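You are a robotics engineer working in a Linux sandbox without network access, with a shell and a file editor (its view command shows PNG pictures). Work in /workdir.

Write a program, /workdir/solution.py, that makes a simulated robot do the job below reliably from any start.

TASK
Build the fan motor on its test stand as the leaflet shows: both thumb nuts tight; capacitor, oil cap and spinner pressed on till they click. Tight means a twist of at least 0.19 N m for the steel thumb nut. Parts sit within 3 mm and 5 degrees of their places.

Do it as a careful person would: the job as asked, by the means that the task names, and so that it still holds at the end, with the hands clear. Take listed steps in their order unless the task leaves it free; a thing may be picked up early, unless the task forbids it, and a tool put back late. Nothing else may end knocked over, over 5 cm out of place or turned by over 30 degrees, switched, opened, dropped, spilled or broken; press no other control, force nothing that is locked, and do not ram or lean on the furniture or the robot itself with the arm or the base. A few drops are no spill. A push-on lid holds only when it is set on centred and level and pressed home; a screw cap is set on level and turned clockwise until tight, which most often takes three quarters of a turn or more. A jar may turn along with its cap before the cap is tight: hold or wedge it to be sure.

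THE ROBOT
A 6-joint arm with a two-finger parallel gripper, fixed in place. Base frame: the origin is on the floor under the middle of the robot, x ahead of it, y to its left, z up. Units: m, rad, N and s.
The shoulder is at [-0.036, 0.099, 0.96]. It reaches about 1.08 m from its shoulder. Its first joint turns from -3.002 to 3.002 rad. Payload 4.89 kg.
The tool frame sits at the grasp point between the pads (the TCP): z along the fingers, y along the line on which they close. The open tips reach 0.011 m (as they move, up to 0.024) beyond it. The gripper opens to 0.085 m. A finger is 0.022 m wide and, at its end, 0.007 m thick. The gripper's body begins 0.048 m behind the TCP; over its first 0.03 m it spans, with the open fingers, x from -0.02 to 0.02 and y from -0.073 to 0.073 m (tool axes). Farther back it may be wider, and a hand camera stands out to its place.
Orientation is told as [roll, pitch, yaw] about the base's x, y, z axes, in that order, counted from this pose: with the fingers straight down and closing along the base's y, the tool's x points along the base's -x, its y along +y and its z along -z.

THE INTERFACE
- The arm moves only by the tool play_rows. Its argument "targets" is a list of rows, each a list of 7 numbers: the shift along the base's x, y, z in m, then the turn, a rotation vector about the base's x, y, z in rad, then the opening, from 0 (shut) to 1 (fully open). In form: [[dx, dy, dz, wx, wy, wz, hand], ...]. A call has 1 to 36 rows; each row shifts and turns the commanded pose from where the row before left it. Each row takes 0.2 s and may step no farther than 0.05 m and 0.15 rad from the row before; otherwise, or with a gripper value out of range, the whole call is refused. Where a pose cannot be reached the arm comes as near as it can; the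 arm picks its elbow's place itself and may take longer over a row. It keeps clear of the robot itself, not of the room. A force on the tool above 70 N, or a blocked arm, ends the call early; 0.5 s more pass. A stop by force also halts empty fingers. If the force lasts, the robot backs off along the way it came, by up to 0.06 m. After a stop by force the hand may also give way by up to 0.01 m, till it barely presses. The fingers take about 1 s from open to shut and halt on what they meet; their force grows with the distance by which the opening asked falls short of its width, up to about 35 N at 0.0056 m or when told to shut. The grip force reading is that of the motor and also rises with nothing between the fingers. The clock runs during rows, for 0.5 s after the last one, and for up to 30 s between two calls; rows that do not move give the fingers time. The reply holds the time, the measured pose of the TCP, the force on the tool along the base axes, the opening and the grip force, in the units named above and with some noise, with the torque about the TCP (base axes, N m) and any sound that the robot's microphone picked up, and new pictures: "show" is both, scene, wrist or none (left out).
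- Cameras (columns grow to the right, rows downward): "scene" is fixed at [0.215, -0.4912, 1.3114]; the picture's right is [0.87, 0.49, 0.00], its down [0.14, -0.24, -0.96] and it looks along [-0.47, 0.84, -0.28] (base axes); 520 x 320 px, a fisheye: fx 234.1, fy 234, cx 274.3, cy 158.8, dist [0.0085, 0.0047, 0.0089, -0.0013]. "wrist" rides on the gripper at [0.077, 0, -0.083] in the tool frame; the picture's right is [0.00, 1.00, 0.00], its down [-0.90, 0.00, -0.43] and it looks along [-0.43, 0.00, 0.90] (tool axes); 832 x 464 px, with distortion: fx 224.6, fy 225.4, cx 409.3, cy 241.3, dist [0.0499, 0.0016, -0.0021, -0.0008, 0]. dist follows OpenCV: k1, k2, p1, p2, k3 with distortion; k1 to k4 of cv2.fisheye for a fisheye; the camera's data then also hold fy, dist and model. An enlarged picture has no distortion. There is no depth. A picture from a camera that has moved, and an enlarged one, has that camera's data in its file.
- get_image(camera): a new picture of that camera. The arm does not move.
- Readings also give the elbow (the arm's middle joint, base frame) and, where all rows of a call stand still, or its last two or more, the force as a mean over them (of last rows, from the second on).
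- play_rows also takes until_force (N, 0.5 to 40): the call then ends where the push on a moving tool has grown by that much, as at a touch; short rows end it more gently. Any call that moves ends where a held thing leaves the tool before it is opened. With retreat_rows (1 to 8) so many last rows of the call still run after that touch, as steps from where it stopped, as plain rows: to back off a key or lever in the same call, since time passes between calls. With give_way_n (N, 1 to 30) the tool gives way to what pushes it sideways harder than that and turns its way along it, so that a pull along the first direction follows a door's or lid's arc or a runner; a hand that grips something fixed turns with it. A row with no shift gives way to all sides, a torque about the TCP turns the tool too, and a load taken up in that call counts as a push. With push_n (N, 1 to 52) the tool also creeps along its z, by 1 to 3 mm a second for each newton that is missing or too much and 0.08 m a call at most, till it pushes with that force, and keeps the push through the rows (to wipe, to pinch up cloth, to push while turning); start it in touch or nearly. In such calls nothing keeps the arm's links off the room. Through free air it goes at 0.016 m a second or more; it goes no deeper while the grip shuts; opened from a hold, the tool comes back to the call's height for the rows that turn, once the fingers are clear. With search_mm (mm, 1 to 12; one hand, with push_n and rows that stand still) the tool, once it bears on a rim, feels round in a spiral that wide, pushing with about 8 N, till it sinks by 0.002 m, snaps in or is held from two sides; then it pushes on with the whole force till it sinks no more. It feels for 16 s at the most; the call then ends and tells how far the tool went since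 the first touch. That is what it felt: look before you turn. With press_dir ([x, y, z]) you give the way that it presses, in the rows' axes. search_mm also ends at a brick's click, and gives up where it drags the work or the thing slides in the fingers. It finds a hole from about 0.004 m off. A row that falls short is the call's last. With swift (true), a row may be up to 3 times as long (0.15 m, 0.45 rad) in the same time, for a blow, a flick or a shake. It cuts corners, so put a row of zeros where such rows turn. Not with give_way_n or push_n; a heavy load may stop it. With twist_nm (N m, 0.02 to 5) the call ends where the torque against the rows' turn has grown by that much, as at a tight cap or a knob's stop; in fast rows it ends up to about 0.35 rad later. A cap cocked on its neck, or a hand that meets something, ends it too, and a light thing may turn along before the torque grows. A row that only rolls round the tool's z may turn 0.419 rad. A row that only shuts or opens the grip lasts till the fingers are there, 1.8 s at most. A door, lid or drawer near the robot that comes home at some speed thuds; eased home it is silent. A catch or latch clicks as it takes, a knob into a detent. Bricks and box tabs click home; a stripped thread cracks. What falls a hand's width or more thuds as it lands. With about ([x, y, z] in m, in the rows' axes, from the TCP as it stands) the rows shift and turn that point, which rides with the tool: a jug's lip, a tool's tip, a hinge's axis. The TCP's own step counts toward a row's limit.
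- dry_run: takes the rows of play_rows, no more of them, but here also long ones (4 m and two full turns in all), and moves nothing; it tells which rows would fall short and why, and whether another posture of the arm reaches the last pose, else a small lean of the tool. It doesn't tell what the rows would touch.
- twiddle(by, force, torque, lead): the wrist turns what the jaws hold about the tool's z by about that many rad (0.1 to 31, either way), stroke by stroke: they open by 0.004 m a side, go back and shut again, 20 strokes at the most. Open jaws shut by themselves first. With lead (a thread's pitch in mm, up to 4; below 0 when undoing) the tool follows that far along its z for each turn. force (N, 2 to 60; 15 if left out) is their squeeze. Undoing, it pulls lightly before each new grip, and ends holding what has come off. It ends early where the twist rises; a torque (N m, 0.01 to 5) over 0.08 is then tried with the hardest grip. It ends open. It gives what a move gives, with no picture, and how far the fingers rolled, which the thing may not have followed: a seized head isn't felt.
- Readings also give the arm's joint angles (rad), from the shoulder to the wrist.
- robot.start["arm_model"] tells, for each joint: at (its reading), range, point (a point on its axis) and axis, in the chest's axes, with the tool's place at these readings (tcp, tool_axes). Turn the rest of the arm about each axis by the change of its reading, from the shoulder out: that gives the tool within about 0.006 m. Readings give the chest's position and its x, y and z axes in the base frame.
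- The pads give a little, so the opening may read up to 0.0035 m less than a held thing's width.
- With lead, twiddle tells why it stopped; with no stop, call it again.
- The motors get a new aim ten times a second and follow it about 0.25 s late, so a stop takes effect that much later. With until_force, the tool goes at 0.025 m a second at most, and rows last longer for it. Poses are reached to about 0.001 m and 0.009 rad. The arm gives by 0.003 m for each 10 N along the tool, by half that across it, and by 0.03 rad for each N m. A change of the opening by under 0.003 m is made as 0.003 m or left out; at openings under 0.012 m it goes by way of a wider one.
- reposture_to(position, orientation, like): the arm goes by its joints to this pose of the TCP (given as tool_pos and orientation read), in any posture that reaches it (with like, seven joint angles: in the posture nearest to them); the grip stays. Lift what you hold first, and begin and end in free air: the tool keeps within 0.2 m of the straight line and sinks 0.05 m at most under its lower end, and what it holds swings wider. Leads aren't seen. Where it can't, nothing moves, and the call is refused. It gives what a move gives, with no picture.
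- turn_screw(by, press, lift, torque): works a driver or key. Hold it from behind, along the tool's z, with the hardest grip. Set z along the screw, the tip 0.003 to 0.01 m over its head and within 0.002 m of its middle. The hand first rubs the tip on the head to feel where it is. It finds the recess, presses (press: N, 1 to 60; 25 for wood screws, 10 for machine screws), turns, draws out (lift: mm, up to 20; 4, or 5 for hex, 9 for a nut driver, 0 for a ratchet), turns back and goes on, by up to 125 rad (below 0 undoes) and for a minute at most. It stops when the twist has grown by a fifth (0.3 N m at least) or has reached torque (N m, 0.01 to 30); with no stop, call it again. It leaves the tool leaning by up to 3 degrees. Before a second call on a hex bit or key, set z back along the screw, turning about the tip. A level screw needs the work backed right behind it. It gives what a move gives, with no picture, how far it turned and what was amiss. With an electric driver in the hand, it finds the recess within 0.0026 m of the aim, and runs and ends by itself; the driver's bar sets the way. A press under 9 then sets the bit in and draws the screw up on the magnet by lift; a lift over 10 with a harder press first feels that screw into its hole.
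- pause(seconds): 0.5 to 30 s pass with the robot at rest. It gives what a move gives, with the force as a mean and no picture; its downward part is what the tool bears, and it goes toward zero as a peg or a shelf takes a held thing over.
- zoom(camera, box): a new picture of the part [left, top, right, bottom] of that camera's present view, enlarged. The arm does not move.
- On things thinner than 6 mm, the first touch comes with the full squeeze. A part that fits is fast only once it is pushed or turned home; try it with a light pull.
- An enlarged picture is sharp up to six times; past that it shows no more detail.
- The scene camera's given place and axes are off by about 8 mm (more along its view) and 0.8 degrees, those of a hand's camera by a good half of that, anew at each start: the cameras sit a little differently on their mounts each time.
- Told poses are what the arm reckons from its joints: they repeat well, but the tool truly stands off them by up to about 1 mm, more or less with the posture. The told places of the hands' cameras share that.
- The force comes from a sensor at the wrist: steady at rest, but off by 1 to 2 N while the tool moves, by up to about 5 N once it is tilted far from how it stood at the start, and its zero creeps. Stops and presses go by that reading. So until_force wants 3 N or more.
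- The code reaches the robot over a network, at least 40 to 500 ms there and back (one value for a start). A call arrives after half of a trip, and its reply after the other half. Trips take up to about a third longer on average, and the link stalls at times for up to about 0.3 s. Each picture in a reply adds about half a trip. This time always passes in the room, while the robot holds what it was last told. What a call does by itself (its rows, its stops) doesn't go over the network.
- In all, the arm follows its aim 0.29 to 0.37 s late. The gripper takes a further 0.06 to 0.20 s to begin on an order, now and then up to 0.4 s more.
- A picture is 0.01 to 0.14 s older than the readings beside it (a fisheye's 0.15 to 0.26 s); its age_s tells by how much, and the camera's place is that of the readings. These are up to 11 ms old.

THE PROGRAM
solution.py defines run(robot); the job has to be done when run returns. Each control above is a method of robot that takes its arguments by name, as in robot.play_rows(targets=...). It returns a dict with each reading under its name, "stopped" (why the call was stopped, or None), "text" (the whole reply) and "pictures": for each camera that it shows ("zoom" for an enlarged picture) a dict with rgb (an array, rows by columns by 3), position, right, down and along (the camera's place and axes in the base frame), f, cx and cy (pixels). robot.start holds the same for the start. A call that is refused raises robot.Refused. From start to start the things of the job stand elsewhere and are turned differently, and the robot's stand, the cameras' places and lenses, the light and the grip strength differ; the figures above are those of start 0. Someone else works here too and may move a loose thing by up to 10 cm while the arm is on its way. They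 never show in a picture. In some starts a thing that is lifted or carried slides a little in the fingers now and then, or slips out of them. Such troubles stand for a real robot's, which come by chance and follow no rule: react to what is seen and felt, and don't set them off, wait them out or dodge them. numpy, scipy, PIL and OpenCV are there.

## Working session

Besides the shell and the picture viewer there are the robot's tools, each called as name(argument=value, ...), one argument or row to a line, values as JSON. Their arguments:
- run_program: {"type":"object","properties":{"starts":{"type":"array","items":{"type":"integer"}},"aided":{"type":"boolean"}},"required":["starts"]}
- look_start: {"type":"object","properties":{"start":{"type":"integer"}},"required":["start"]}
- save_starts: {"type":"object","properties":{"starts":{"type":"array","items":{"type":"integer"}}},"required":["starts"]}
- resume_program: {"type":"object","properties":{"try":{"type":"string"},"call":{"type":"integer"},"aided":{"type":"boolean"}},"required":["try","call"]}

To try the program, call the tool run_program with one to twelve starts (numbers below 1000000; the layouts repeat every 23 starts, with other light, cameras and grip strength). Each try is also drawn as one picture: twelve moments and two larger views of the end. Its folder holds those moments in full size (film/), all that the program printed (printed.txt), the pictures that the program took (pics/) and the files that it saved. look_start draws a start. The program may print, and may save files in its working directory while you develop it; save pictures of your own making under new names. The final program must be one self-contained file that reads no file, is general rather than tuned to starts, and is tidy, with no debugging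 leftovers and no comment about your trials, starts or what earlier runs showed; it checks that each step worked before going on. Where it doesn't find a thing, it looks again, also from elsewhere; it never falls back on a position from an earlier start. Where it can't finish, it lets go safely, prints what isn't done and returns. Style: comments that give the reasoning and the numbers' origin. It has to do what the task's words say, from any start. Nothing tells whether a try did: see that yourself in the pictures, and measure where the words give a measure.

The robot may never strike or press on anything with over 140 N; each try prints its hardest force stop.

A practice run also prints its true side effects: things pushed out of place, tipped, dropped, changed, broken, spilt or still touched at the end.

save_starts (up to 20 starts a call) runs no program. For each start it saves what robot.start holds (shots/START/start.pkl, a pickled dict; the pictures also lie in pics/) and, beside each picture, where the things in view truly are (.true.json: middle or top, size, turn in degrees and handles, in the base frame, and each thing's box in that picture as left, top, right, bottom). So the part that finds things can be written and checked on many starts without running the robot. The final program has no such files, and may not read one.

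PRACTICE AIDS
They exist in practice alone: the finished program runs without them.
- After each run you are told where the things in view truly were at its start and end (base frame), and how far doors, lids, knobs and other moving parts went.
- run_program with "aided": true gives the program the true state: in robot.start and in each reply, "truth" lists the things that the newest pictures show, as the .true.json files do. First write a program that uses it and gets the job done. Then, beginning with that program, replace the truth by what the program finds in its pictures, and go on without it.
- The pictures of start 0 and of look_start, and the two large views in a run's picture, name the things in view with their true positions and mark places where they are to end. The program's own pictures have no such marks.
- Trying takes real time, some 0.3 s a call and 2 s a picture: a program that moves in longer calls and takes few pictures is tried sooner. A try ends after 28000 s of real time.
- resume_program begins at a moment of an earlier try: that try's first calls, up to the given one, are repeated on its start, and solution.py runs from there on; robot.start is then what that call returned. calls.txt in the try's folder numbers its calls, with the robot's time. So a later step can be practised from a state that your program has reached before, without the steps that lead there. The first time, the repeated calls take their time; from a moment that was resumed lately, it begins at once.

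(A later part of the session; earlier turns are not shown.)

```bash
cd /workdir && cat src/60_room.py src/70_steps.py
```

```text
# --------------------------------------------------------- room for the hand

class Hand:
    """The hand in the tool frame, with its fingers anywhere between two openings (mm).

    Sizes of fingers and palm are those of the robot's description; links, camera and the
    housings behind them were measured in pictures of the hand.
    """

    def __init__(self, narrow, wide):
        def pair(depth, inner, outer, low, high):
            outline = octagon(depth, outer - inner)
            return [(outline + (0, side * (inner + outer) / 2), low, high) for side in (-1, 1)]

        front, back = tip_reach(np.array([narrow, wide]) * MM) / MM
        inner, outer = narrow / 2, wide / 2
        self.fingers = Shape(blocks=pair(22, inner, outer + 7.5, back - 9, front)
                             + pair(22, inner, outer + 14, back - 38, back - 9))
        self.body = Shape([(0, 0, 38, -200, -92)], pair(40, inner + 2, outer + 33, -48, back - 38) + [
            (octagon(40, 132 + wide / 4), -92, -48), (octagon(25, 28) + (-42.5, 0), -119, -83),
            (octagon(64, 28) + (68, 0), -115, -83)])
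        corners = [[*corner, front * MM] for block in self.fingers.blocks[:2] for corner in block[0]]
        # Lots of points, each with the step in Terrain.MARGINS that it starts at. The few
        # corners of the tips come first, since they rule out most poses.
        self.lots = [(np.array(corners), 0), (self.fingers.cover(4 * MM), 0), (self.body.cover(10 * MM), 2)]


hand_of = lru_cache(maxsize=None)(Hand)
ANY_HAND = Hand(0, FULL_OPENING / MM)


class Ground:
    """The bench without the kit: its height with what stands on it, and where it is bare."""

    def __init__(self, kin, search, middle):
        self.level, views = search.bench, search.views
        self.grid = grid = Grid(middle - 0.62, middle + 0.62, 1.5 * MM)

        def agreed(mask_of, least_width):
            masks = [np.uint8(mask_of(view, search.paint[view])) for view in views]
            cells = np.uint8(search.share(masks, self.level, grid) > 0.5)
            cells = cv2.morphologyEx(cells, cv2.MORPH_CLOSE, disc(4))
            return cv2.morphologyEx(cells, cv2.MORPH_OPEN, disc(least_width / 2 / grid.cell))

        # The leaflet and the old fan's housing are brighter in all colours than wood is in red.
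        gains = np.exp([0, search.cast[0], search.cast.sum()], dtype=np.float32)    # undo the cast
        bright = np.median([np.median(view.rgb[..., 0]) for view in views]) / gains
        tall = agreed(lambda v, paint: search.backdrop[v] & ~paint["teal"] & (v.rgb > bright).all(2), 0.012)
        boxes = agreed(lambda v, paint: search.backdrop[v] & paint["red"], 0.03)
        self.bare = agreed(lambda v, paint: paint["wood"], 0.02)
        # Seen from the robot, tall things hide all behind their foot. Behind it they are taken
        # to rise like the leaflet, which leans back by 20 degrees and is 0.26 m high.
        polar = dict(center=tuple(grid.cells(kin.base)), maxRadius=1000)
        tall, bare = (cv2.warpPolar(mask, (1000, 3600), flags=cv2.WARP_FILL_OUTLIERS, **polar)
                      for mask in (tall, self.bare))
        behind = np.maximum.accumulate(tall & (np.cumsum(bare, 1, np.int16) > 60), 1)
        # The leaflet's dark drawings leave gaps of up to 6 degrees.
        behind = np.cumsum(cv2.morphologyEx(behind, cv2.MORPH_CLOSE, np.ones((61, 1))), 1, np.int16)
        behind = cv2.warpPolar(behind, grid.shape[::-1], flags=cv2.WARP_INVERSE_MAP | cv2.WARP_FILL_OUTLIERS, **polar)
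        rise = np.minimum(behind * grid.cell / np.tan(20 * DEG), 0.28)
        self.top = np.float32(self.level + np.maximum(rise, 0.06 * boxes))


class Terrain:
    """The height of everything on the bench, cell by cell. All counts as solid down to the
    bench, so from a pose that has room the way straight up is free as well."""

    MARGINS = np.array([1.5, 3, 4.5, 7.5, 10.5, 15]) * MM    # sideways
    HEADROOM = np.array([0.4, 1.5, 2, 2.5, 4, 6]) * MM       # and upward, with each of them
    JOINT = 0.058                                            # radius of the wrist's housings

    def __init__(self, kin, ground, things):
        self.kin, self.ground, self.grid, self.top = kin, ground, ground.grid, ground.top.copy()
        for thing in things:
            skin = thing.skin
            np.maximum.at(self.top.ravel(), self.index(skin), skin[:, 2])
        self.top = cv2.morphologyEx(self.top, cv2.MORPH_CLOSE, np.ones((3, 3)))
        self.limits = [(cv2.dilate(self.top, disc(round(margin / self.grid.cell))) + headroom).ravel()
                       for margin, headroom in zip(self.MARGINS, np.float32(self.HEADROOM))]
        span = 2 * int(self.JOINT / self.grid.cell) + 1
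        self.joint_limit = cv2.dilate(self.top, np.ones((span, span))).ravel() + self.JOINT

    def index(self, points):
        rows, columns = self.grid.shape
        u, v = (np.clip((points[..., k] - self.grid.origin[k]) / self.grid.cell + 0.5, 0, size - 1)
                .astype(int) for k, size in enumerate((columns, rows)))
        return v * columns + u

    def room(self, poses, lots):
        """For each tool pose, how many of four growing margins hand and arm keep."""
        centre, wrist, beside, elbow = self.kin.solve(poses)[2]
        joints = np.stack([centre, wrist, (wrist + beside) / 2]
                          + [beside + k * (elbow - beside) for k in (0, 0.2, 0.4)], 1)
        room = 4 * (joints[..., 2] > self.joint_limit[self.index(joints)]).all(1)
        # This is the planner's inner loop: single precision, and straight into cell numbers.
        rows, columns = self.grid.shape
        to_cells = np.diag([1 / self.grid.cell] * 2 + [1, 1]) @ shift(*(self.grid.cell / 2 - self.grid.origin))
        placing = np.float32(np.swapaxes(to_cells @ poses, 0, 1)[:3])
        for points, first in lots:
            alive, points = np.flatnonzero(room), np.float32(np.c_[points, np.ones(len(points))].T)
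            for chunk in np.array_split(alive, len(alive) * points.shape[1] // 50000 + 1):
                u, v, z = placing[:, chunk] @ points
                cells = np.int32(v.clip(0, rows - 1)) * columns + np.int32(u.clip(0, columns - 1))
                for level in (3, 2, 1, 0):
                    hit = (z <= self.limits[first + level].take(cells)).any(1)
                    chunk, z, cells = chunk[hit], z[hit], cells[hit]
                    room[chunk] = np.minimum(room[chunk], level)
        return room

    def rate(self, poses, lots, rise, budget=np.inf):
        """The cost of tool poses: infinite where they collide, where the arm cannot also reach so
        far above them, or beyond a budget. One unit is a slight drawback, five a grave one."""
        flat = poses.reshape(-1, 4, 4)
        budget = np.broadcast_to(budget, poses.shape[:-2]).ravel()
        lean = angle(flat[:, :3, 2], -UP)
        cost = np.where(lean < 72 * DEG, 1.5 * (lean / (45 * DEG)) ** 3, np.inf)
        fit = np.flatnonzero(cost < budget)
        raised = shift(z=rise) @ flat[fit]
        joints, left, _ = self.kin.solve(raised)
        cost[fit] += np.where(self.kin.reaches(flat[fit]) & self.kin.reaches(raised),
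                              0.2 * abs(joints[:, 5]) + 2 * np.maximum(1 - left / 0.025, 0), np.inf)
        fit = cost < budget
        cost[fit] += np.array([np.inf, 4, 1.5, 0.5, 0])[self.room(flat[fit], lots)]
        return np.where(fit, cost, np.inf).reshape(poses.shape[:-2])

    def free_spots(self, radius, count=4):
        """Bare places in easy reach where a part may be put down, with their costs."""
        flat = self.ground.bare & (self.top < self.ground.level + 3 * MM)
        free = cv2.distanceTransform(flat, cv2.DIST_L2, 5)[::6, ::6].ravel() * self.grid.cell
        spots = self.grid.points(np.argwhere(np.ones_like(flat[::6, ::6]))[:, ::-1] * 6, self.ground.level)
        reach = np.linalg.norm((spots - self.kin.base)[:, :2], axis=1)
        cost = np.where(free > radius + 0.02, 25 * np.maximum(0.11 - free, 0) + 8 * abs(reach - 0.72), np.inf)
        chosen = []
        while len(chosen) < count and cost.min() < 4:
            chosen.append((spots[cost.argmin()], cost.min()))
            cost[np.linalg.norm(spots - chosen[-1][0], axis=1) < 0.08] = np.inf
        return chosen


# -------------------------------------------------------------------- grasps

GAP = 3.5    # mm between an open pad and the part


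class Grip:
    """A way to pinch a part, in mm: across its y between two heights, where it is so wide and
    flat for such a length; or, endwise, across its z on faces of that width.

    x: how far off the part's axis that is. give: how far a soft part is squashed.
    cost: as in Terrain.rate.
    """

    def __init__(self, kind, width, low, high, length=0, x=0, give=0, endwise=False, cost=0):
        self.kind, self.length, self.endwise, self.cost = kind, length, endwise, cost
        self.face = 0.7 * np.array([width, width]) if endwise else np.array([length, high - low])
        self.frame = pose(turn([np.pi / 2 * endwise, 0, 0]), np.array([x, 0, (low + high) / 2]) * MM)
        width = high - low if endwise else width
        self.span = (width - give, width + 2 * GAP)
        self.width, self.opening = width * MM, (width + 2 * GAP) * MM
        # Only when told to shut do the fingers press with their whole force.
        self.shut = (width - give) * MM if give else 0.0

    @property
    def hand(self):
        return hand_of(*self.span)

    def squash(self, opening):
        """How the part is deformed between the pads, which sink into a soft one by 0.5 mm."""
        narrowed = min((opening + 0.5 * MM) / self.width, 1) if self.shut else 1
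        return self.frame @ np.diag([1, narrowed, 1, 1]) @ inv(self.frame)

    @cached_property
    def grasps(self):
        """Tool poses in the part's frame and their costs, best first."""
        pitches = np.array([0, 6, 12, 18, 25, 32, 40, 48, 55, 62, 68, 75, 90, 105, 120, 135, 150, 165])
        pitches = np.r_[pitches, -pitches[1:], 180] if self.kind.folds or not self.endwise else [0, 180]
        pitch, aside, depth = (v.ravel() for v in np.meshgrid(
            np.multiply(pitches, DEG), np.arange(-12, 13, 3.0), np.arange(-15, 22, 1.0)))
        axes = turn(np.outer(np.pi - pitch, [0, 1, 0]))
        tips = aside[:, None] * axes[..., 0] + depth[:, None] * axes[..., 2]
        # Where the face meets the pad, which is 22 wide and 37 long.
        across, up = (9j, 13j) if self.face[0] else (1j, 41j)
        face = np.mgrid[-0.5:0.5:across, 0:1, -0.5:0.5:up].reshape(3, -1).T * np.insert(self.face, 1, 0)
        x, z = (axes[..., k] @ face.T - reach[:, None] for k, reach in ((0, aside), (2, depth)))
        met = (abs(x) < 11) & (z < 0) & (z > -37)
        overlap = np.where(met, face[:, 2], -99).max(1) - np.where(met, face[:, 2], 99).min(1)
        off = abs(np.sum(x * met, 1)) / np.maximum(met.sum(1), 1)
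        cost = (self.cost + 0.4 * (min(self.face[1], 13) - np.minimum(overlap, 13))
                + np.interp(off, [0, 7.5, 10], [0, 0.9, 4]) + 0.8 * abs(pitch) * (not self.endwise)
                + 0.03 * (abs(aside) + abs(depth - self.face[1] / 2)))
        if self.shut:
            # Pads that barely overlap a soft part may ride up over its edge.
            cost += 7 * np.maximum(5.2 - overlap, 0)
        good = (overlap >= 3.2) & (off < 10) & (z.max(1) > -self.face[1] - 6) & (z.min(1) < -3)
        grasps, turns = pose(axes[good], tips[good] * MM) @ shift(z=-tip_reach(self.width)), np.eye(4)[None]
        if self.endwise:
            # The hand may come round the other way,
            turns = pose(turn([[0, 0, 0], [np.pi, 0, 0]]))
        elif self.kind.folds and not self.length:
            # and from any side to a round hub, but to a post only from its free sides.
            turns = spin(np.array([90, 270] if self.frame[0, 3] else range(0, 360 // self.kind.folds, 45)) * DEG)
        grasps = (self.frame @ turns[:, None] @ grasps).reshape(-1, 4, 4)
        # What hangs behind the fingers cannot be seen by the hand camera.
        hidden = np.maximum(-at(inv(grasps), self.kind.shape.middle)[:, 0] - 8 * MM, 0)
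        cost = np.tile(cost[good], len(turns)) + 80 * hidden
        order = np.argsort(cost)
        return grasps[order], cost[order]

    def fits(self, grasp):
        """Whether the hand meets the part with the pads' faces only."""
        hand, skin = hand_of(self.width / MM + 1, self.span[1]), apply(inv(grasp), self.kind.shape.sparse)
        return not (hand.fingers.contains(skin, 0.3 * MM).any() or hand.body.contains(skin, 2 * MM).any())


NUT_GRIP = Grip(NUT, 25, 8, 19)
GRIPS = (
    Grip(CAPACITOR, 26, 1, 39), Grip(CAPACITOR, 26, 0, 40, endwise=True),
    Grip(MOUNT, 18, 0, 14, give=4.5), Grip(MOUNT, 18, 0, 14, give=4, endwise=True),
    Grip(REAR, 36, 0, 6, length=88), Grip(REAR, 24, 6, 12, cost=2), Grip(REAR, 24, 0, 12, endwise=True, cost=3),
    Grip(REAR, 14, 6, 24, x=STUDS[1], cost=5),
    Grip(BEARING, 15.6, 0, 14), Grip(BEARING, 15.6, 0, 14, endwise=True),
    Grip(FELT, 28, 0, 7, give=4),
    Grip(STATOR, 58, 7, 25, length=56), Grip(STATOR, 55, 0.5, 31.5, endwise=True, cost=3),
    Grip(ROTOR, 5.4, 81, 120), Grip(ROTOR, 7.6, 43, 81), Grip(ROTOR, 37.2, 19, 43),
    Grip(SPACER, 14.2, 0, 11), Grip(SPACER, 14.2, 0, 11, endwise=True),
    Grip(FRONT, 36, 15, 21, length=88), Grip(FRONT, 24, 21, 27, cost=2),
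    Grip(FRONT, 24, 15, 27, endwise=True, cost=3), Grip(FRONT, 14, 0, 15, x=STUDS[1], cost=5),
    NUT_GRIP, Grip(NUT, 14, 0, 19, endwise=True),
    Grip(CAP, 34.3, 0, 17), Grip(FAN, 30, 0, 28), Grip(SPINNER, 22, 0, 11.5))

Move = namedtuple("Move", "cost price grip start pick goal place")


def likenesses(kind, flips=False):
    """The moves that leave a part looking the same."""
    turns = spin(np.linspace(0, 2 * np.pi, kind.folds or 24, endpoint=False))
    if flips and kind.reversible:
        return np.vstack([turns, turns @ pose(turn([np.pi, 0, 0]), kind.shape.height * UP)])
    return turns


def way_out(tool):
    """The steepest way up that runs along the pads, so that open fingers leave a part untouched."""
    closing = tool[..., :3, 1]
    return unit(UP - closing * closing[..., 2:])


def best_move(terrain, thing, goals, rise, shunned=()):
    """The best way to take a thing to one of some (poses, cost) goals in one grasp, or None.

    The arm must reach so far above the goal, too. Picks like the shunned ones are avoided.
    """
    def rate(poses, grip, rise, budget):
        slant = abs(poses[..., 2, 1])
        cost = terrain.rate(poses, grip.hand.lots, rise, budget - 6 * slant) + 6 * slant
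        askew = np.isfinite(cost) & (slant > 0.1)
        backed = pose(p=0.02 * way_out(poses[askew])) @ poses[askew]
        cost[askew] += np.where(terrain.room(backed, grip.hand.lots) > 0, 0, np.inf)
        return cost

    starts = thing.pose @ likenesses(thing.kind, flips=True)
    ends = np.vstack([poses for poses, _ in goals])
    prices = np.concatenate([[price] * len(poses) for poses, price in goals])[:, None]
    best = None
    for grip in (grip for grip in GRIPS if grip.kind is thing.kind):
        # One of the first grasps mostly does, so they are tried in growing lots.
        for grasps, cost in zip(*(np.split(v, 4 * np.arange(3, int(len(v) ** 0.5 / 2)) ** 2) for v in grip.grasps)):
            # Gains of less than a fifth of a unit are not worth the search.
            budget = (best.cost - 0.2 if best else np.inf) - cost
            if budget[0] < prices.min():
                break
            picks = starts[:, None] @ grasps
            taking = rate(picks, grip, 0.035, budget - prices.min())
            for tried in shunned:
                taking += 3 * (np.linalg.norm(picks[..., :3, :3] - tried[:3, :3], axis=(2, 3)) < 0.6)
            usable = np.flatnonzero(np.isfinite(taking).any(0))
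            usable = usable[[grip.fits(grasp) for grasp in grasps[usable]]]
            giving = prices + rate(ends[:, None] @ grasps[usable], grip, rise,
                                   budget[usable] - taking[:, usable].min(0) - prices)
            total = cost[usable] + taking[:, usable].min(0) + giving.min(0)
            if total.min(initial=np.inf) < (best.cost if best else np.inf):
                n = total.argmin()
                i, j, k = taking[:, usable[n]].argmin(), giving[:, n].argmin(), usable[n]
                best = Move(total[n], prices[j, 0], grip, starts[i], picks[i, k], ends[j], ends[j] @ grasps[k])
    return best


def stopovers(terrain, thing):
    """Poses in which a part may be put down to be taken anew, with their costs."""
    kind, goals = thing.kind, []
    yaws = spin(np.arange(0, 360, 15) * DEG)
    tilts = [] if kind is ROTOR else [(0, 0, 0)]
    if kind.folds:
        # A plate that has tumbled is let go with an edge on the bench, and tips onto its foot.
        # From upside down it may have to rest on its side first.
        tilts += [(roll, pitch, price) for roll, pitch, price in (
            (25, 0, 1.5), (45, 0, 3), (0, 25, 3), (0, 50, 5), (95, 0, 9), (145 if kind is REAR else 115, 0, 10))
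            if (roll + pitch + 30) * DEG < thing.tilt]
    elif kind.shape.height < 21 * MM:
        # A squat part topples beyond some 45 degrees, so from 25 it settles on its foot.
        tilts.append((0, 25, 1.5))
    for spot, cost in terrain.free_spots(kind.shape.radius):
        attitudes = [(yaws @ pose(turn(np.array([roll, pitch, 0]) * side * DEG)), price)
                     for roll, pitch, price in tilts for side in (1, -1)[:1 + (price > 0)]]
        for aside in () if thing.relaid else (-45, 0, 45):
            # Failing that it may lie with its top toward the robot, where a leaning hand comes from.
            facing = terrain.kin.azimuth(spot) + np.pi + aside * DEG
            lying = (spin(facing - np.arctan2(*thing.pose[1::-1, 2])) @ thing.pose if kind.folds
                     else pose(frame(heading(facing), UP)))
            attitudes.append((lying @ likenesses(kind), (16 if kind.folds else 6) + abs(aside) / 45))
        if np.linalg.norm((thing.centre - spot)[:2]) > 0.1:
            # As a last resort it is only brought out into the open, as it lies.
            attitudes.append((yaws @ thing.pose, 30))
        for poses, price in attitudes:
            foot = at(poses, kind.shape.middle)
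            foot[:, 2] = apply(poses[0], kind.shape.sparse)[:, 2].min()
            goals.append((pose(p=spot - foot) @ poses, cost + price))
    return goals


def plan(terrain, thing, goals, rise, shunned=()):
    """The next move toward some goals, and whether it gets there; else it is a stopover."""
    direct = best_move(terrain, thing, goals, rise, shunned)
    # A part whose tilt cannot be seen well is first stood on the bench, which sets it upright.
    sure = thing.kind.vague < 5 * DEG or angle(thing.pose[:3, 2], UP) < 1 * DEG
    if direct and direct.cost < 9 and sure:
        return direct, True
    stop = best_move(terrain, thing, stopovers(terrain, thing), 0.03, shunned)
    if stop and direct and sure:
        onward = best_move(terrain, Thing(thing.kind, stop.goal), goals, rise)
        if not onward or stop.cost - stop.price + onward.cost > direct.cost:
            stop = None
    return (stop, False) if stop else (direct, True)


# ---------------------------------------------------------------- the leaflet

class Step:
    """A part and its place on the stand, in mm.

    z: the height of its foot when it is home. entry: the same when it first meets stud, shaft
    or seat. guide: the kind of part that centres it at home. slides: it may be let go this far
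    above home, where the hand would meet something, and slides the rest. turns: the last
    stretch, which it is screwed down.
    """

    def __init__(self, kind, z, entry, x=0, y=0, on_shaft=False, guide=None, slides=0, clicks=False, turns=0):
        self.kind, self.on_shaft, self.guide, self.clicks = kind, on_shaft, guide, clicks
        self.place = shift(x * MM, y * MM, z * MM)
        self.rise, self.slides, self.turns = (entry - z) * MM, slides * MM, turns * MM

    def goals(self, stand):
        """Where the part may be let go, with the costs."""
        above = np.linspace(0, self.slides, int(np.ceil(self.slides / (4 * MM))) + 1)
        return [(stand @ self.place @ shift(z=self.turns + z) @ likenesses(self.kind), (z > 0) + 60 * z)
                for z in above]


ROTOR_STEP = Step(ROTOR, 29.5, 57.5, guide=FELT)
STEPS = (
    Step(CAPACITOR, 13.5, 23.5, *SOCKET, clicks=True),
    *(Step(MOUNT, 13.5, 104, x, slides=16) for x in STUDS),
    Step(REAR, 27.5, 104),
    Step(BEARING, 33.2, 39.5, guide=REAR),
    Step(FELT, 39.5, 47.2, guide=BEARING, slides=2.5),
    Step(STATOR, 45, 97),
    ROTOR_STEP,
    Step(SPACER, 72.5, 150, on_shaft=True, slides=12),
    Step(FRONT, 69.5, 135, on_shaft=True),
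    *(Step(NUT, 91, 104, x, turns=5.3) for x in STUDS),
    Step(BEARING, 91, 150, on_shaft=True, guide=FRONT),
    Step(FELT, 97, 150, on_shaft=True, guide=BEARING, slides=2.5),
    Step(CAP, 90.3, 150, on_shaft=True, guide=FELT, clicks=True),
    Step(FAN, 111.2, 150, on_shaft=True, guide=ROTOR),
    Step(SPINNER, 141, 150, on_shaft=True, guide=ROTOR, clicks=True))
```

```bash
cd /workdir && cat src/85_carry.py src/50_parts.py src/00_head.py; cat dev/wrap.py
```

```text
# ------------------------------------------------------------------- carrying

def stillness(shape, before, after):
    """The share of a held part's edges that two (view, pose) sights show in the same place."""
    edges, found = visible_edges(before[0], shape, before[1]), []
    if len(edges[0]) < 8:
        return 0.0
    for view, T in (before, after):
        points, pixels, normals, length = outline_in(view, T, *edges)
        scale = view.scale(points)
        off, clear = nearest_edge(view, pixels, normals, int(1 * MM * scale.mean()) + 1)
        found.append((off / scale, clear))
    (first, clear), (second, still_clear) = found
    # Between the pads a part can only move up or down in the picture. An edge that has faded
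    # tells little, since light and background change on the way.
    weight = clear * length * abs(normals[:, 1])
    return weight @ (still_clear * (abs(first - second) < 0.3 * MM)) / max(weight @ (0.8 * still_clear + 0.2), 1e-9)


class Carrier:
    """Takes a part, carries it, and keeps track of how it sits between the fingers."""

    def __init__(self, work):
        self.work, self.arm = work, work.arm
        self.thing = self.move = self.sight = None
        self.held = None    # the part's pose in the tool frame, while there is one

    @property
    def part(self):
        return self.arm.tool @ self.held

    def take(self, thing, move):
        """Grips a part and lifts it."""
        work, arm, kind, grip = self.work, self.arm, thing.kind, move.grip
        grasp = inv(move.start) @ move.pick
        work.travel(pose(p=0.028 * way_out(move.pick)) @ move.start @ grasp, grip.opening)
        # A last look, since someone may have moved it meanwhile.
        view = work.snap(at(thing.pose, kind.shape.middle), kind.shape.radius + 0.012)
        play = play_of(kind.shape, move.start, thing.centre, np.diag([1, 1, 0.1]) * MM, [0.5 * DEG * UP])
        T, support = fit_edges(kind.shape, move.start, [view], 2 * MM, play,
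                               screens(thing.centre, kind.shape.radius, work.others(thing)))
        if support < 0.55 * min(thing.support, kind.clear) or np.linalg.norm((T - move.start)[:3, 3]) > 2.5 * MM:
            raise Mishap(f"the {kind.name} is not where it was")
        self.thing, self.move, self.sight = thing, move, None
        arm.follow(T @ grasp, step=0.004, until_force=6)
        if np.linalg.norm((arm.tool - T @ grasp)[:3, 3]) > 2.5 * MM:
            self.give_up("the fingers met something")
        arm.grip(grip.shut)
        if not self.holding or arm.width > grip.width + 2.5 * MM:
            self.give_up("the fingers did not close on it as they should")
        # The pads centre and square the part; along them it stays where it lay.
        self.held = inv(grasp)
        self.held[[0, 2], 3] += (inv(arm.tool) @ T @ grasp)[[0, 2], 3]
        if not self.see_hold():
            self.give_up("it cannot be made out between the fingers")
        # No part weighs near 15 N; a pull as great is one that is caught.
        if not self.carry([shift(z=0.03) @ arm.tool], 0.005, until_force=15):
            self.give_up("it does not come free")

    @property
    def holding(self):
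        grip = self.move.grip
        return self.arm.width > max(grip.shut + 0.5 * MM, grip.width - 5.5 * MM, grip.width / 2)

    def let_go(self):
        """Opens the fingers and draws them off the part."""
        arm = self.arm
        if self.held is not None:
            self.thing.pose, self.held = self.part, None
        arm.grip(self.move.grip.opening)
        arm.follow(pose(p=0.02 * way_out(arm.tool)) @ arm.tool, step=0.008)

    def give_up(self, why):
        self.let_go()
        raise Mishap(f"{self.thing.kind.name}: {why}")

    def check(self):
        if not self.holding:
            self.give_up("it slipped out of the fingers")

    def carry(self, stations, step=0.03, **options):
        """Follows stations with the part; tells whether the arm went all the way."""
        went = self.arm.follow(*stations, step=step, **options)
        self.check()
        return went

    def bring(self, goal):
        """Carries the part to a pose in free air; tells whether it can be made out there."""
        load = [apply(self.held, self.thing.kind.shape.sparse)]
        target = self.arm.kin.drawn_in(goal @ inv(self.held), 0.003)
        for _ in range(3):
            if all(self.carry(leg) for leg in self.work.route(target, load, self.thing)):
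                return self.see_hold()
        raise Mishap("the arm stopped on its way: " + self.arm.reading["stopped"])

    def see_hold(self):
        """Measures how the part sits between the pads; tells whether it could be made out.

        One view tells little about depth, so the part counts as lying where the grasp put it
        unless the picture has changed or fits badly. Only then may it have slid or turned.
        """
        kind, grip = self.thing.kind, self.move.grip
        view = self.work.snap(at(self.part, kind.shape.middle), kind.shape.radius + 0.014)
        tool, squash = view.told @ inv(CAMERA), grip.squash(self.arm.width)
        start, pivot = tool @ self.held @ squash, at(tool, [0, 0, tip_reach(grip.width) - 5 * MM])
        (x, y, z), down = tool[:3, :3].T, -way_out(tool)
        if self.sight and stillness(kind.shape, self.sight, (view, start)) > 0.5:
            return True

        def fit(slide, pitch, shifts, turns):
            T = pose(turn(pitch * DEG * y), pivot + slide * MM * down) @ shift(*-pivot) @ start
            turns = np.array(turns + [2 * T[:3, 2]] * (not grip.length)) * DEG
            return fit_edges(kind.shape, T, [view], 2.5 * MM,
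                             play_of(kind.shape, T, pivot, np.array([0.3 * y, *shifts]) * MM, turns))

        support = 0
        if not self.sight:
            lay_askew = angle(self.move.start[:3, 2], UP) > 1e-3
            T, support = fit(0, 0, [0.4 * x, 0.3 * z], [(2.5 if lay_askew else 0.7) * y, 0.7 * x])
        if support < 0.5 * kind.clear:
            # A plain slide under its weight is likelier than a turn, which has to fit clearly better.
            slid = [fit(slide, 0, [0.2 * x, 2 * down], [y, x]) for slide in (0, 3, 6, 9, 13)]
            turned = [fit(slide, pitch, [x, z, 2 * down], [5 * y, 3 * x])
                      for slide in (0, 3, 6, 10) for pitch in (0, -8, 8, -18, 18)]
            T, support = max(slid + [(T, support - 0.08) for T, support in turned], key=lambda found: found[1])
        if support > 0.45 * kind.clear:
            self.held, self.sight = inv(tool) @ T @ inv(squash), (view, T)
        return support > 0.45 * kind.clear

    def set_down(self, goal):
        """Puts the part down on the bench, by touch."""
        self.bring(shift(z=0.015) @ goal)
        self.carry([shift(z=0.008) @ goal @ inv(self.held)], 0.002, until_force=4)
        self.arm.lower((self.part - goal)[2, 3] + 2 * MM, 3.5)
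        self.let_go()

    def put_away(self):
        """Frees the hand of a part that it still holds: on bare bench, or else where it came from."""
        if self.held is not None:
            terrain, self.thing.pose = self.work.terrain(self.thing), self.part
            choices = [(12, self.move.start)]
            for poses, price in stopovers(terrain, self.thing):
                tools = poses @ inv(self.held)
                cost = price + terrain.rate(tools, self.move.grip.hand.lots, 0.03) + 12 * abs(tools[:, 2, 1])
                choices.append((cost.min(), poses[cost.argmin()]))
            self.set_down(min(choices, key=lambda choice: choice[0])[1])


# ----------------------------------------------------------------- the parts
# Sizes in mm, measured on the parts themselves. Each part's origin is the middle of its foot
# as it sits in the motor, and brackets and stator have their holes on the x axis.

STUDS = (-36, 36)
SOCKET = (64, -40)


class Kind:
    """A kind of part.

    colour, patch: it shows a patch of this colour and radius (mm) around its core.
    clear: the share of its edges that shows at least when it is in plain view.
    folds: it looks the same after a turn about z by 2 pi / folds (0: by any turn).
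    reversible: it may go in either way up. fixed: it stands flat on the bench.
    vague: by how many degrees the pictures may mislead about its tilt.
    """

    def __init__(self, name, shape, colour, patch, clear, folds=0, reversible=False, fixed=False,
                 core=None, vague=2.5):
        self.name, self.shape, self.colour = name, shape, colour
        self.patch, self.clear, self.vague = patch * MM, clear, vague * DEG
        self.folds, self.reversible, self.fixed = folds, reversible, fixed
        self.core = shape.middle if core is None else core * MM * UP
        # Ranges of tilt, in lots; the likelier lots are searched first.
        if fixed:
            lots = [[(0, 0)]]
        elif folds:
            lots = [[(0, 20)], [(20, 60)], [(60, 100)]] + [[(100, 180)]] * (not reversible)
        else:
            lots = [[(0, 0), (0, 180)]]
        self.tilts = [np.array(lot) * DEG for lot in lots]

    def turns(self, least, most):
        """Rotations that cover all tilts between two angles, finely enough for a scan."""
        fine = np.clip(6 * MM / self.shape.radius, 4 * DEG, 15 * DEG)
        step = 1.8 * fine if self.folds else fine
        most = min(most, 90 * DEG) if self.reversible else most
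        axes = [np.cos(tilt) * UP + np.sin(tilt) * heading(azimuth)
                for tilt in np.linspace(least, most, int(np.ceil((most - least) / step)) + 1)
                for azimuth in np.linspace(0, 2 * np.pi, int(2 * np.pi * np.sin(tilt) / step) + 1, False)]
        tilts = swing(UP, np.array(axes) + [1e-6, 0, 0])
        yaws = np.arange(0, 2 * np.pi / self.folds, fine) if self.folds else np.zeros(1)
        return (tilts[:, None] @ spin(yaws)[:, :3, :3]).reshape(-1, 3, 3)


def ring(radius, height, bore):
    return Shape([(0, 0, radius, 0, height)], lines=[circle(bore, 0), circle(bore, height)])


def bracket(plate, posts):
    """A plate 6 thick with a bearing seat on top and a post round each hole."""
    seat = plate + 12
    return Shape([(x, 0, 7, *posts) for x in STUDS] + [(0, 0, 12, plate + 6, seat)],
                 [(octagon(88, 36), plate, plate + 6)],
                 lines=[circle(3.45, z, x) for x in STUDS for z in (0, max(posts[1], plate + 6))]
                 + [circle(8.05, seat), circle(4.7, plate)])


def blade(quarter):
    edge = np.array([(13, 5.6, 5.3), (30, 20.4, 5.7), (47, 34.4, 6.8), (59, 37.2, 7.3),
                     (69.3, 27.6, 4.7), (74.2, 15, 2.5)])
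    rim = np.vstack([edge[:1], edge * [1, -1, -1], [(76, 0, 0)], edge[::-1]]) + 10.5 * UP
    return apply(spin(quarter * np.pi / 2), rim)


STAND = Kind("test stand", Shape(
    [(x, 0, 2.9, 13, 103.5) for x in STUDS] + [(*SOCKET, 16.5, 13, 23.8)],
    [(octagon(169.6, 120), 0, 13)], lines=[circle(13.2, 23.8) + [*SOCKET, 0]]),
    "slate", 60, 0.58, folds=1, fixed=True, core=4)
# The two boards that the parts are laid out on, with their pegs, rails, posts and block.
BOARDS = (
    Kind("stator board", Shape(
        [(x, -100, 2.5, 9, 17) for x in (-90, -30, 30, 90)] + [(x, -35, 7, 9, 15) for x in (-90, -30)],
        [(octagon(240, 249.6), 0, 9)] + [(octagon(8, 50) + (x, -35), 9, 16) for x in (38, 82)]),
        "pine", 90, 0.4, folds=1, fixed=True, core=2),
    Kind("rotor board", Shape(
        [(-90, 0.5, 3, 9, 17), (40, 55.5, 2.7, 9, 19.5)],
        [(octagon(249.6, 269), 0, 9), (octagon(50, 50) + (-90, 76), 9, 30.5)],
        lines=[circle(6.5, 30.5) + (-90, 76, 0)]), "pine", 90, 0.4, folds=1, fixed=True, core=2))
CAPACITOR = Kind("capacitor", Shape(
    [(0, 0, 13, 0.6, 39.3)], lines=[circle(13, 21.6), circle(13, 32), circle(11.1, 39.9)]),
    "blue", 20, 0.62)
MOUNT = Kind("rubber mount", ring(9, 14, 3.4), "grey", 9, 0.7, reversible=True)
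REAR = Kind("red bracket", bracket(0, (6, 24)), "red", 30, 0.65, folds=2, core=8)
BEARING = Kind("bearing", ring(7.8, 14, 4.1), "bronze", 8, 0.7, reversible=True)
FELT = Kind("felt ring", ring(14, 7, 8.1), "white", 14, 0.8, reversible=True)
STATOR = Kind("stator", Shape(
    [(0, 0, 27.7, 0.5, 7), (0, 0, 27.7, 25, 31.5)], [(octagon(86, 58, 15), 7, 25)],
    lines=[circle(3.45, z, x) for x in STUDS for z in (7, 25)] + [circle(21.3, z) for z in (0.5, 31.5)]),
    "copper", 34, 0.55, folds=2, reversible=True, core=20)
ROTOR = Kind("rotor", Shape(
    [(0, 0, 3.6, 0, 19), (0, 0, 18.6, 19, 43), (0, 0, 3.8, 43, 81), (0, 0, 2.7, 81, 120)]),
    "grey", 22, 0.47, core=33)
SPACER = Kind("spacer", ring(7.1, 11, 4.2), "yellow", 8, 0.7, reversible=True)
FRONT = Kind("silver bracket", bracket(15, (0, 15)), "grey", 30, 0.62, folds=2, core=16)
NUT = Kind("thumb nut", Shape(
    [(0, 0, 7, 0, 8), (0, 0, 12.5, 8, 19)], lines=[circle(3.2, 0), circle(3.2, 19)]),
    "grey", 12, 0.68, core=13)
CAP = Kind("oil cap", Shape(
    [(0, 0, 17.15, 0, 17)], lines=[circle(4.8, 17), circle(14.5, 0)]), "grey", 17, 0.75)
FAN = Kind("fan blade", Shape(
    [(0, 0, 15, 0, 28)], lines=[circle(3, 0), circle(3, 28)], sheets=[blade(k) for k in range(4)]),
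    "teal", 65, 0.62, folds=4, core=5)
SPINNER = Kind("spinner", Shape(
    [(0, 0, 11, 0, 11.5)], dome=(11, 11.5, 20.3), lines=[circle(3, 0)]), "white", 11, 0.62,
    vague=22)

# The kit in the order of search: bold and plain things first, so that they cannot be taken for others.
KIT = ((FAN, 1), (REAR, 1), (CAPACITOR, 1), (SPACER, 1), (FELT, 2), (STATOR, 1), (FRONT, 1),
       (CAP, 1), (ROTOR, 1), (NUT, 2), (MOUNT, 2), (SPINNER, 1), (BEARING, 2))


"""Builds the fan motor on its test stand, in the order of the leaflet.

The hand camera is calibrated on the marks of the bench top. Each part is found by its colour
and measured by fitting the edges of its shape. A height map of all that was found tells which
grasps and ways are free. Parts are threaded on by touch, and each is looked at in its place
before the next is taken; nuts are checked by their twist, and catches by their click.
"""
from collections import namedtuple
from contextlib import suppress
from functools import cached_property, lru_cache

import cv2
import numpy as np
from scipy.spatial.transform import Rotation

MM = 1e-3
DEG = np.pi / 180
UP = np.array([0.0, 0.0, 1.0])


class Trouble(Exception):
    """A step cannot be finished."""


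class Mishap(Exception):
    """An attempt at a step went wrong; another may do."""




# ---- dev tracing
import pickle as _pk, time as _tm, traceback as _tb, os as _os, resource as _rs
np.set_printoptions(precision=2, suppress=True, linewidth=220)
_LOG=[]; _T=open('trace.txt','w'); _B=[]; _N0=[0]; _TRUTH=[None]
_NAMES={'test stand':'test stand','capacitor':'capacitor','rubber mount':'mount','red bracket':'red rear','bearing':'sleeve bearing','felt ring':'felt ring','stator':'wound stator','rotor':'cage rotor','spacer':'spacer','silver bracket':'silver front','thumb nut':'thumb nut','oil cap':'oil cap','fan blade':'fan blade','spinner':'spinner'}
def _say(*a): print(*a,file=_T,flush=True)
def _n(): return len(_LOG)+_N0[0]
class _Rec:
    def __init__(s,r): s._r=r; s.start=r.start; s.Refused=r.Refused
    def __getattr__(s,name):
        def call(**kw):
            r=getattr(s._r,name)(**kw); c=dict(r)
            if c.get('pictures'): c['pictures']={k:{a:b for a,b in p.items() if a!='rgb'} for k,p in c['pictures'].items()}
            _LOG.append((name,kw,c)); o={k[:5]:round(v,2) for k,v in kw.items() if k not in('targets','box','camera','press_dir')}
            if name=='zoom': _TRUTH[0]=r.get('truth')
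            else:
                ex=[l[:60] for l in r['text'].split('\n') if l.startswith(('heard','the tool went'))]
                if o.get('until') in (3.5,12,30,40) or 'push_' in o or 'twist' in o or r['stopped'] or ex:
                    b=_B[0]; b.arm.reading,keep=r,b.arm.reading; P=b.arm.tool; b.arm.reading=keep
                    if b.work.stand: P=inv(b.work.stand.pose)@P@(b.carrier.held if b.carrier.held is not None else shift(z=.0244))
                    _say('    #%d t%.0f'%(_n(),r['clock']),*['%s=%g'%kv for kv in o.items()],P[:3,3]/MM,'F',np.array(r['force']),'Tz%.2f w%.1f'%(r['wrist_torque'][2],r['width']/MM),*ex,(r['stopped'] or '')[:70])
            return r
        return call
def _pz(T,S=None):
    if S is not None: T=inv(S)@T
    return '%s tilt%.1f yaw%.1f'%(T[:3,3]/MM,angle(T[:3,2],UP)/DEG,np.arctan2(T[1,0],T[0,0])/DEG)
def _tr(kind,T):
    c=[t for t in _TRUTH[0] or [] if _NAMES[kind.name] in t['name']]
    if not c: return ''
    m=at(T,kind.shape.middle); t=min(c,key=lambda t:np.linalg.norm(t['centre']-m))
    return '| true d%s tilt %s (est %.0f)'%(np.round((t['centre']-m)/MM,1),t.get('tilt'),angle(T[:3,2],UP)/DEG)
def _hook(cls,name,after):
    f=getattr(cls,name)
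    def g(s,*a,**k):
        t=_tm.process_time(); pre=getattr(s,'held',None); pre=None if pre is None else pre.copy(); n=len(_FE)
        try: r=f(s,*a,**k)
        except Exception as e: _say('  #%d %s raised %r'%(_n(),name,e)); raise
        _say('  #%d %s %s cpu%.0f'%(_n(),name,after(s,a,r,pre,_FE[n:]),_tm.process_time()-t)); return r
    setattr(cls,name,g)
_FE=[]; _fe=fit_edges; _ST=[]; _st=stillness
def fit_edges(*a,**k):
    r=_fe(*a,**k); _FE.append(r[1]); return r
def stillness(*a):
    r=_st(*a); _ST.append(r); return r
_hook(Workplace,'survey',lambda s,a,r,p,f:'bench %.4f cast %s\n'%(s.bench,s.cast)+'\n'.join('     %s s%.2f %s'%(t.kind.name,t.support,_pz(t.pose)) for t in s.things))
_hook(Workplace,'confirm',lambda s,a,r,p,f:'%s %s s%.2f %s %s'%(a[0].kind.name,r,a[0].support,_pz(a[0].pose),_tr(a[0].kind,a[0].pose)))
_hook(Workplace,'seek',lambda s,a,r,p,f:a[0].name)
_hook(Workplace,'fit_stand',lambda s,a,r,p,f:'v%d s%.2f %s'%(len(a[0]),r[1],_pz(r[0],s.stand.pose)))
_hook(Workplace,'fit_rotor',lambda s,a,r,p,f:'tip %s s%.2f %s'%(at(inv(s.stand.pose)@r.pose,.12*UP)/MM,r.support,_tr(ROTOR,r.pose)))
_hook(Carrier,'take',lambda s,a,r,p,f:'c%.1f w%.1f/%.1f ff%.0f phi%.0f pick%.0f place%.0f goal %s last look s%.2f'%(a[1].cost,a[1].grip.width/MM,s.arm.width/MM,s.arm.reading['finger_force'],angle(s.held[:3,2],-UP)/DEG,angle(a[1].pick[:3,2],-UP)/DEG,angle(a[1].place[:3,2],-UP)/DEG,_pz(a[1].goal,s.work.stand.pose),f[0]))
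_hook(Carrier,'see_hold',lambda s,a,r,p,f:'%s still%s s%s moved %s %s %s'%(r,'%.2f'%_ST.pop() if _ST else '-','%.2f/%.2f'%(f[0],max(f)) if f else '-',(at(s.held,s.thing.kind.shape.middle)-at(p,s.thing.kind.shape.middle))/MM,rotvec(s.held[:3,:3]@p[:3,:3].T)/DEG,_tr(s.thing.kind,s.part)))
_HOLDS=[]; _sh=Carrier.see_hold
def _sh2(s):
    pre=s.held.copy(); first=s.sight is None; r=_sh(s)
    _HOLDS.append(dict(call=_n(),first=first,pre=pre,post=s.held.copy(),grip=GRIPS.index(s.move.grip),start=s.move.start,ok=r)); _pk.dump(_HOLDS,open('holds.pkl','wb')); return r
Carrier.see_hold=_sh2
_hook(Carrier,'set_down',lambda s,a,r,p,f:_pz(s.thing.pose))
_hook(Builder,'seat',lambda s,a,r,p,f:'%s %s s%.2f %s %s'%(a[0].kind.name,None if r is None else '%.1f'%(r/MM),a[0].support,_pz(a[0].pose,s.work.stand.pose),_tr(a[0].kind,a[0].pose)))
_hook(Builder,'stroke',lambda s,a,r,p,f:'%d deg, lean %.0f'%(7.5*len(r)-7.5,angle(r[0][:3,2],-UP)/DEG))
_hook(Builder,'insert',lambda s,a,r,p,f:'')
_LD=[]; _ld=Arm.load
def _ld2(s,p): r=_ld(s,p); _LD.append(r); return r
Arm.load=_ld2
def _tw():
    t=' '.join('%d'%round(100*(a-b)[1,2]) for a,b in zip(_LD[::2],_LD[1::2])); _LD.clear(); return t
_hook(Builder,'screw',lambda s,a,r,p,f:'%s twists %s'%(r,_tw()))
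_hook(Builder,'press',lambda s,a,r,p,f:'')
_hook(Builder,'fit',lambda s,a,r,p,f:'DONE %s t%.0f mem%d'%(a[0].kind.name,s.arm.reading['clock'],_rs.getrusage(0).ru_maxrss/1e3))
_KINDS={k.name:k for k in (STAND,*BOARDS,*(k for k,_ in KIT))}
_fit=Builder.fit
def _f(s,step):
    w=s.work; k=STEPS.index(step); _say('STEP %d %s at call %d'%(k,step.kind.name,_n()))
    if k==0 or not _os.path.exists('ground.pkl'):
        g=w.ground; _pk.dump((g.level,g.grid.__dict__,g.bare,g.top),open('ground.pkl','wb'))
    _pk.dump(dict(call=_n(),step=k,opening=s.arm.opening,things=[(t.kind.name,t.pose,t.support,t.fitted) for t in w.things],
        work={a:getattr(w,a) for a in('biases','mount_error','bench','cast')},lens=dict(w.lens,rgb=w.lens['rgb'].shape)),open('state%d.pkl'%k,'wb'))
    return _fit(s,step)
Builder.fit=_f
_init=Builder.__init__
def _i(s,r): _init(s,r); _B.append(s)
Builder.__init__=_i
def _restore(robot,d,k):
    st=_pk.load(open(f'{d}/state{k}.pkl','rb')); robot.start=dict(robot.start,pictures={'wrist':dict(st['lens'],rgb=np.zeros(st['lens']['rgb'],np.uint8))})
    b=Builder(robot); w=b.work; w.__dict__.update(st['work']); b.arm.opening=st['opening']; _N0[0]=st['call']
    for nm,T,su,fi in st['things']: t=Thing(_KINDS[nm],T,su); t.fitted=fi; w.things.append(t)
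    w.stand=w.things[0]; g=w.ground=Ground.__new__(Ground); g.grid=Grid.__new__(Grid)
    g.level,g.grid.__dict__,g.bare,g.top=_pk.load(open(f'{d}/ground.pkl','rb'))
    return b
_run=run
def run(robot):
    try:
        if robot.start['clock']>1:
            d,k,*last=open('/workdir/dev/resume.txt').read().split(); b=_restore(_Rec(robot),'/workdir/runs/'+d,int(k))
            try:
                for step in STEPS[int(k):int(last[0])+1 if last else None]: b.fit(step)
            except (Trouble,Mishap) as e: print('stopped',e)
            b.withdraw()
        else: _run(_Rec(robot))
    except Exception: _say(_tb.format_exc()); raise
    finally: _pk.dump((dict(robot.start),_LOG),open('log.pkl','wb'))
```

```bash
cd /workdir && sed -n 1,45p runs/040_start1017/trace.txt | cut -c1-200; echo ...; awk '/^STEP 9/,0' runs/040_start1017/trace.txt | cut -c1-220 | head -90
```

```text
  #50 survey bench 0.7599 cast [0.23 0.23]
     test stand s0.69 [485.5  491.44 759.91] tilt0.0 yaw-37.4
     stator board s0.57 [324.59 678.65 759.78] tilt0.0 yaw-44.9
     rotor board s0.64 [685.24 325.58 759.78] tilt0.0 yaw-44.9
     fan blade s0.82 [831.02 282.18 767.26] tilt10.1 yaw44.9
     red bracket s0.76 [373.17 620.15 774.82] tilt18.4 yaw137.0
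     capacitor s0.68 [429.81 842.4  772.56] tilt89.8 yaw18.8
     spacer s0.86 [634.61 492.41 759.94] tilt0.0 yaw-0.1
     felt ring s0.94 [278.5  675.38 774.89] tilt0.0 yaw3.1
     felt ring s0.92 [236.07 717.74 774.87] tilt0.0 yaw-1.6
     stator s0.69 [429.78 664.2  768.95] tilt0.0 yaw133.1
     oil cap s0.92 [720.62 364.17 768.91] tilt0.0 yaw0.5
     rotor s0.54 [580.6  603.14 759.79] tilt0.0 yaw26.8
     thumb nut s0.88 [626.62 343.57 768.93] tilt0.0 yaw-0.6
     thumb nut s0.86 [719.43 224.17 768.84] tilt0.0 yaw9.5
     rubber mount s0.88 [226.14 619.95 768.63] tilt0.0 yaw-1.1
     rubber mount s0.74 [514.78 668.42 768.02] tilt89.7 yaw59.8
     spinner s0.71 [654.4  241.05 768.71] tilt0.0 yaw-1.6
     bearing s0.92 [302.42 796.98 768.93] tilt0.0 yaw-1.6
     bearing s0.83 [258.14 577.13 768.85] tilt0.0 yaw1.3
     silver bracket s0.41 [538.13 754.18 766.74] tilt58.6 yaw143.5 cpu109
  #56 confirm silver bracket True s0.48 [551.09 745.1  768.4 ] tilt61.5 yaw145.0 | true d[-107.9    0.2   -0.8] tilt 54 (est 62) cpu7
  #62 fit_stand v2 s0.65 [-0.12  0.2  -0.  ] tilt0.0 yaw-0.1 cpu0
STEP 0 capacitor at call 62
  #68 confirm capacitor True s0.74 [430.19 842.44 772.53] tilt89.2 yaw18.2  cpu1
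    #74 t155 until=6 [-238.44  231.23   17.13] F [-0.3  0.9  0.2] Tz0.01 w33.1 stopped in row 8: the force on the tool changed by as much as was aske
  #76 take raised Mishap('capacitor: the fingers met something')
  #84 confirm capacitor True s0.70 [430.24 842.62 772.52] tilt89.4 yaw18.2  cpu1
  #92 see_hold True still- s0.44/0.44 moved [-0.16  0.09 -0.08] [ 0.36 -0.78  0.27]  cpu0
  #93 take c7.2 w26.0/25.9 ff32 phi49 pick42 place48 goal [ 64.  -40.   13.5] tilt0.0 yaw15.0 last look s0.76 cpu0
  #97 see_hold True still0.83 s- moved [0. 0. 0.] [0. 0. 0.]  cpu0
  #98 fit_stand v1 s0.71 [0.48 0.06 0.  ] tilt0.0 yaw0.0 cpu0
    #101 t207 until=3.5 [ 64.48 -39.4   15.87] F [-0.9  0.8  2.2] Tz0.08 w25.9 
    #102 t209 until=12 [ 64.58 -39.36  15.91] F [-1.   0.6  2.9] Tz0.04 w25.9 stopped in row 7: the force on the tool changed by as much as was aske
    #103 t213 until=30 [ 63.95 -39.85  14.46] F [-1.3  0.8  2.4] Tz0.02 w25.9 heard: snap stopped in row 16: the force on the tool changed by as much as was ask
  #105 insert  cpu0
  #112 fit_stand v2 s0.63 [ 0.07 -0.25  0.  ] tilt0.0 yaw0.1 cpu0
  #112 seat capacitor 0.6 s0.78 [ 63.82 -40.16  14.07] tilt0.4 yaw14.9  cpu0
  #112 fit DONE capacitor t227 mem258 cpu5
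STEP 1 rubber mount at call 112
  #118 confirm rubber mount True s0.78 [225.99 620.24 768.63] tilt0.0 yaw2.8 | true d[ 1.  -0.2  0.4] tilt 0 (est 0) cpu1
  #125 see_hold True still- s0.69/0.69 moved [ 0.2   0.21 -0.02] [ 0.28  0.15 -0.45] | true d[ 0.2 -0.   0.3] tilt 1 (est 0) cpu0
  #126 take c7.6 w18.0/16.1 ff7 phi25 pick25 place25 goal [-36.    0.   13.5] tilt0.0 yaw30.0 last look s0.89 cpu0
  #129 see_hold True still0.93 s- moved [0. 0. 0.] [0. 0. 0.] | true d[ 0.1 -0.7  0.7] tilt 0 (est 0) cpu0
  #130 fit_stand v1 s0.48 [ 0.12  0.12 -0.  ] tilt0.0 yaw-0.1 cpu0
...
STEP 9 silver bracket at call 440
  #447 confirm silver bracket True s0.47 [561.57 777.57 784.57] tilt117.6 yaw144.8 | true d[-104.7  -13.8   -4.3] tilt 54 (est 118) cpu6
  #456 take raised Mishap('silver bracket: the fingers did not close on it as they should')
  #465 confirm silver bracket True s0.36 [533.01 757.41 765.17] tilt55.0 yaw145.5 | true d[-89.4 -12.5   1.1] tilt 54 (est 55) cpu12
  #474 take raised Mishap('silver bracket: the fingers did not close on it as they should')
  #481 confirm silver bracket True s0.45 [526.39 800.98 785.62] tilt118.7 yaw144.9 | true d[-69.6 -37.3  -5.1] tilt 54 (est 119) cpu12
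  #489 take raised Mishap('silver bracket: the fingers did not close on it as they should')
  #498 confirm silver bracket True s0.44 [526.39 801.59 785.99] tilt116.4 yaw145.0 | true d[-69.4 -37.7  -6. ] tilt 54 (est 116) cpu12
  #507 take raised Mishap('silver bracket: the fingers did not close on it as they should')
  #516 confirm silver bracket True s0.44 [526.18 801.25 786.87] tilt116.3 yaw144.7 | true d[-69.2 -37.3  -6.9] tilt 54 (est 116) cpu12
  #525 take raised Mishap('silver bracket: the fingers did not close on it as they should')
  #534 confirm silver bracket True s0.44 [536.63 793.94 786.71] tilt116.0 yaw145.0 | true d[-79.7 -30.   -6.8] tilt 54 (est 116) cpu12
  #543 take raised Mishap('silver bracket: the fingers did not close on it as they should')
  #552 confirm silver bracket True s0.44 [538.98 793.47 784.73] tilt116.0 yaw145.0 | true d[-82.  -29.5  -4.8] tilt 54 (est 116) cpu12
  #561 take raised Mishap('silver bracket: the fingers did not close on it as they should')
  #569 confirm silver bracket True s0.45 [536.56 791.49 789.74] tilt118.4 yaw145.1 | true d[-79.7 -27.8  -9.3] tilt 54 (est 118) cpu12
  #577 take raised Mishap('silver bracket: the fingers did not close on it as they should')
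  #586 confirm silver bracket False s0.45 [536.56 791.49 789.74] tilt118.4 yaw145.1 | true d[-79.7 -27.8  -9.3] tilt 54 (est 118) cpu12
  #606 confirm silver bracket True s0.67 [440.9  747.11 765.72] tilt54.4 yaw131.2 | true d[ 0.8 -0.3  0.4] tilt 54 (est 54) cpu1
  #606 seek silver bracket cpu7
  #613 see_hold True still- s0.57/0.57 moved [-0.15  0.02  0.16] [ 0.14 -0.23 -0.  ] | true d[ 1.  -0.7  0.7] tilt 54 (est 54) cpu0
  #614 take c11.0 w24.0/24.0 ff32 phi48 pick6 place48 goal [ 498.4  -115.56   -0.  ] tilt0.0 yaw-52.5 last look s0.62 cpu0
  #618 see_hold True still0.70 s- moved [0. 0. 0.] [0. 0. 0.] | true d[-0.  -0.9  0.3] tilt 0 (est 0) cpu0
    #620 t1393 until=3.5 [ 497.84 -115.09   -0.14] F [ 0.1 -1.1 -1.9] Tz0.09 w24.0 stopped in row 13: the force on the tool changed by as much as was ask
  #622 set_down [810.34  97.15 759.77] tilt0.3 yaw-90.2 cpu0
  #629 confirm silver bracket True s0.66 [809.19  96.95 759.77] tilt1.7 yaw-90.3 | true d[ 0.4 -0.9 -0.3] tilt 0 (est 2) cpu1
  #636 see_hold True still- s0.63/0.63 moved [0.14 0.26 0.06] [-1.49  0.22  0.07] | true d[-0.4 -0.6  0.9] tilt 0 (est 0) cpu0
  #637 take c0.9 w36.0/36.0 ff32 phi2 pick2 place0 goal [-0.   0.  69.5] tilt0.0 yaw0.0 last look s0.62 cpu0
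  #641 see_hold True still0.78 s- moved [0. 0. 0.] [0. 0. 0.] | true d[-0.1 -0.4  0.3] tilt 1 (est 0) cpu0
  #642 fit_stand v1 s0.54 [ 0.27  0.05 -0.  ] tilt0.0 yaw0.5 cpu0
    #645 t1440 until=3.5 [  0.4    0.18 121.43] F [-0.7  0.6 -2. ] Tz0.01 w36.0 
    #646 t1448 until=3.5 [ 0.32  0.12 93.43] F [-0.9 -0.3 -1.6] Tz-0.01 w36.0 
    #647 t1456 until=3.5 [ 0.63  0.3  69.43] F [-1.1 -0.5  0.5] Tz0.00 w36.0 
    #648 t1457 until=3.5 [ 0.71  0.3  69.33] F [-1.4 -0.1  3.9] Tz-0.02 w36.0 
  #650 insert  cpu0
  #650 fit raised Trouble('the silver bracket could not be fitted')
```

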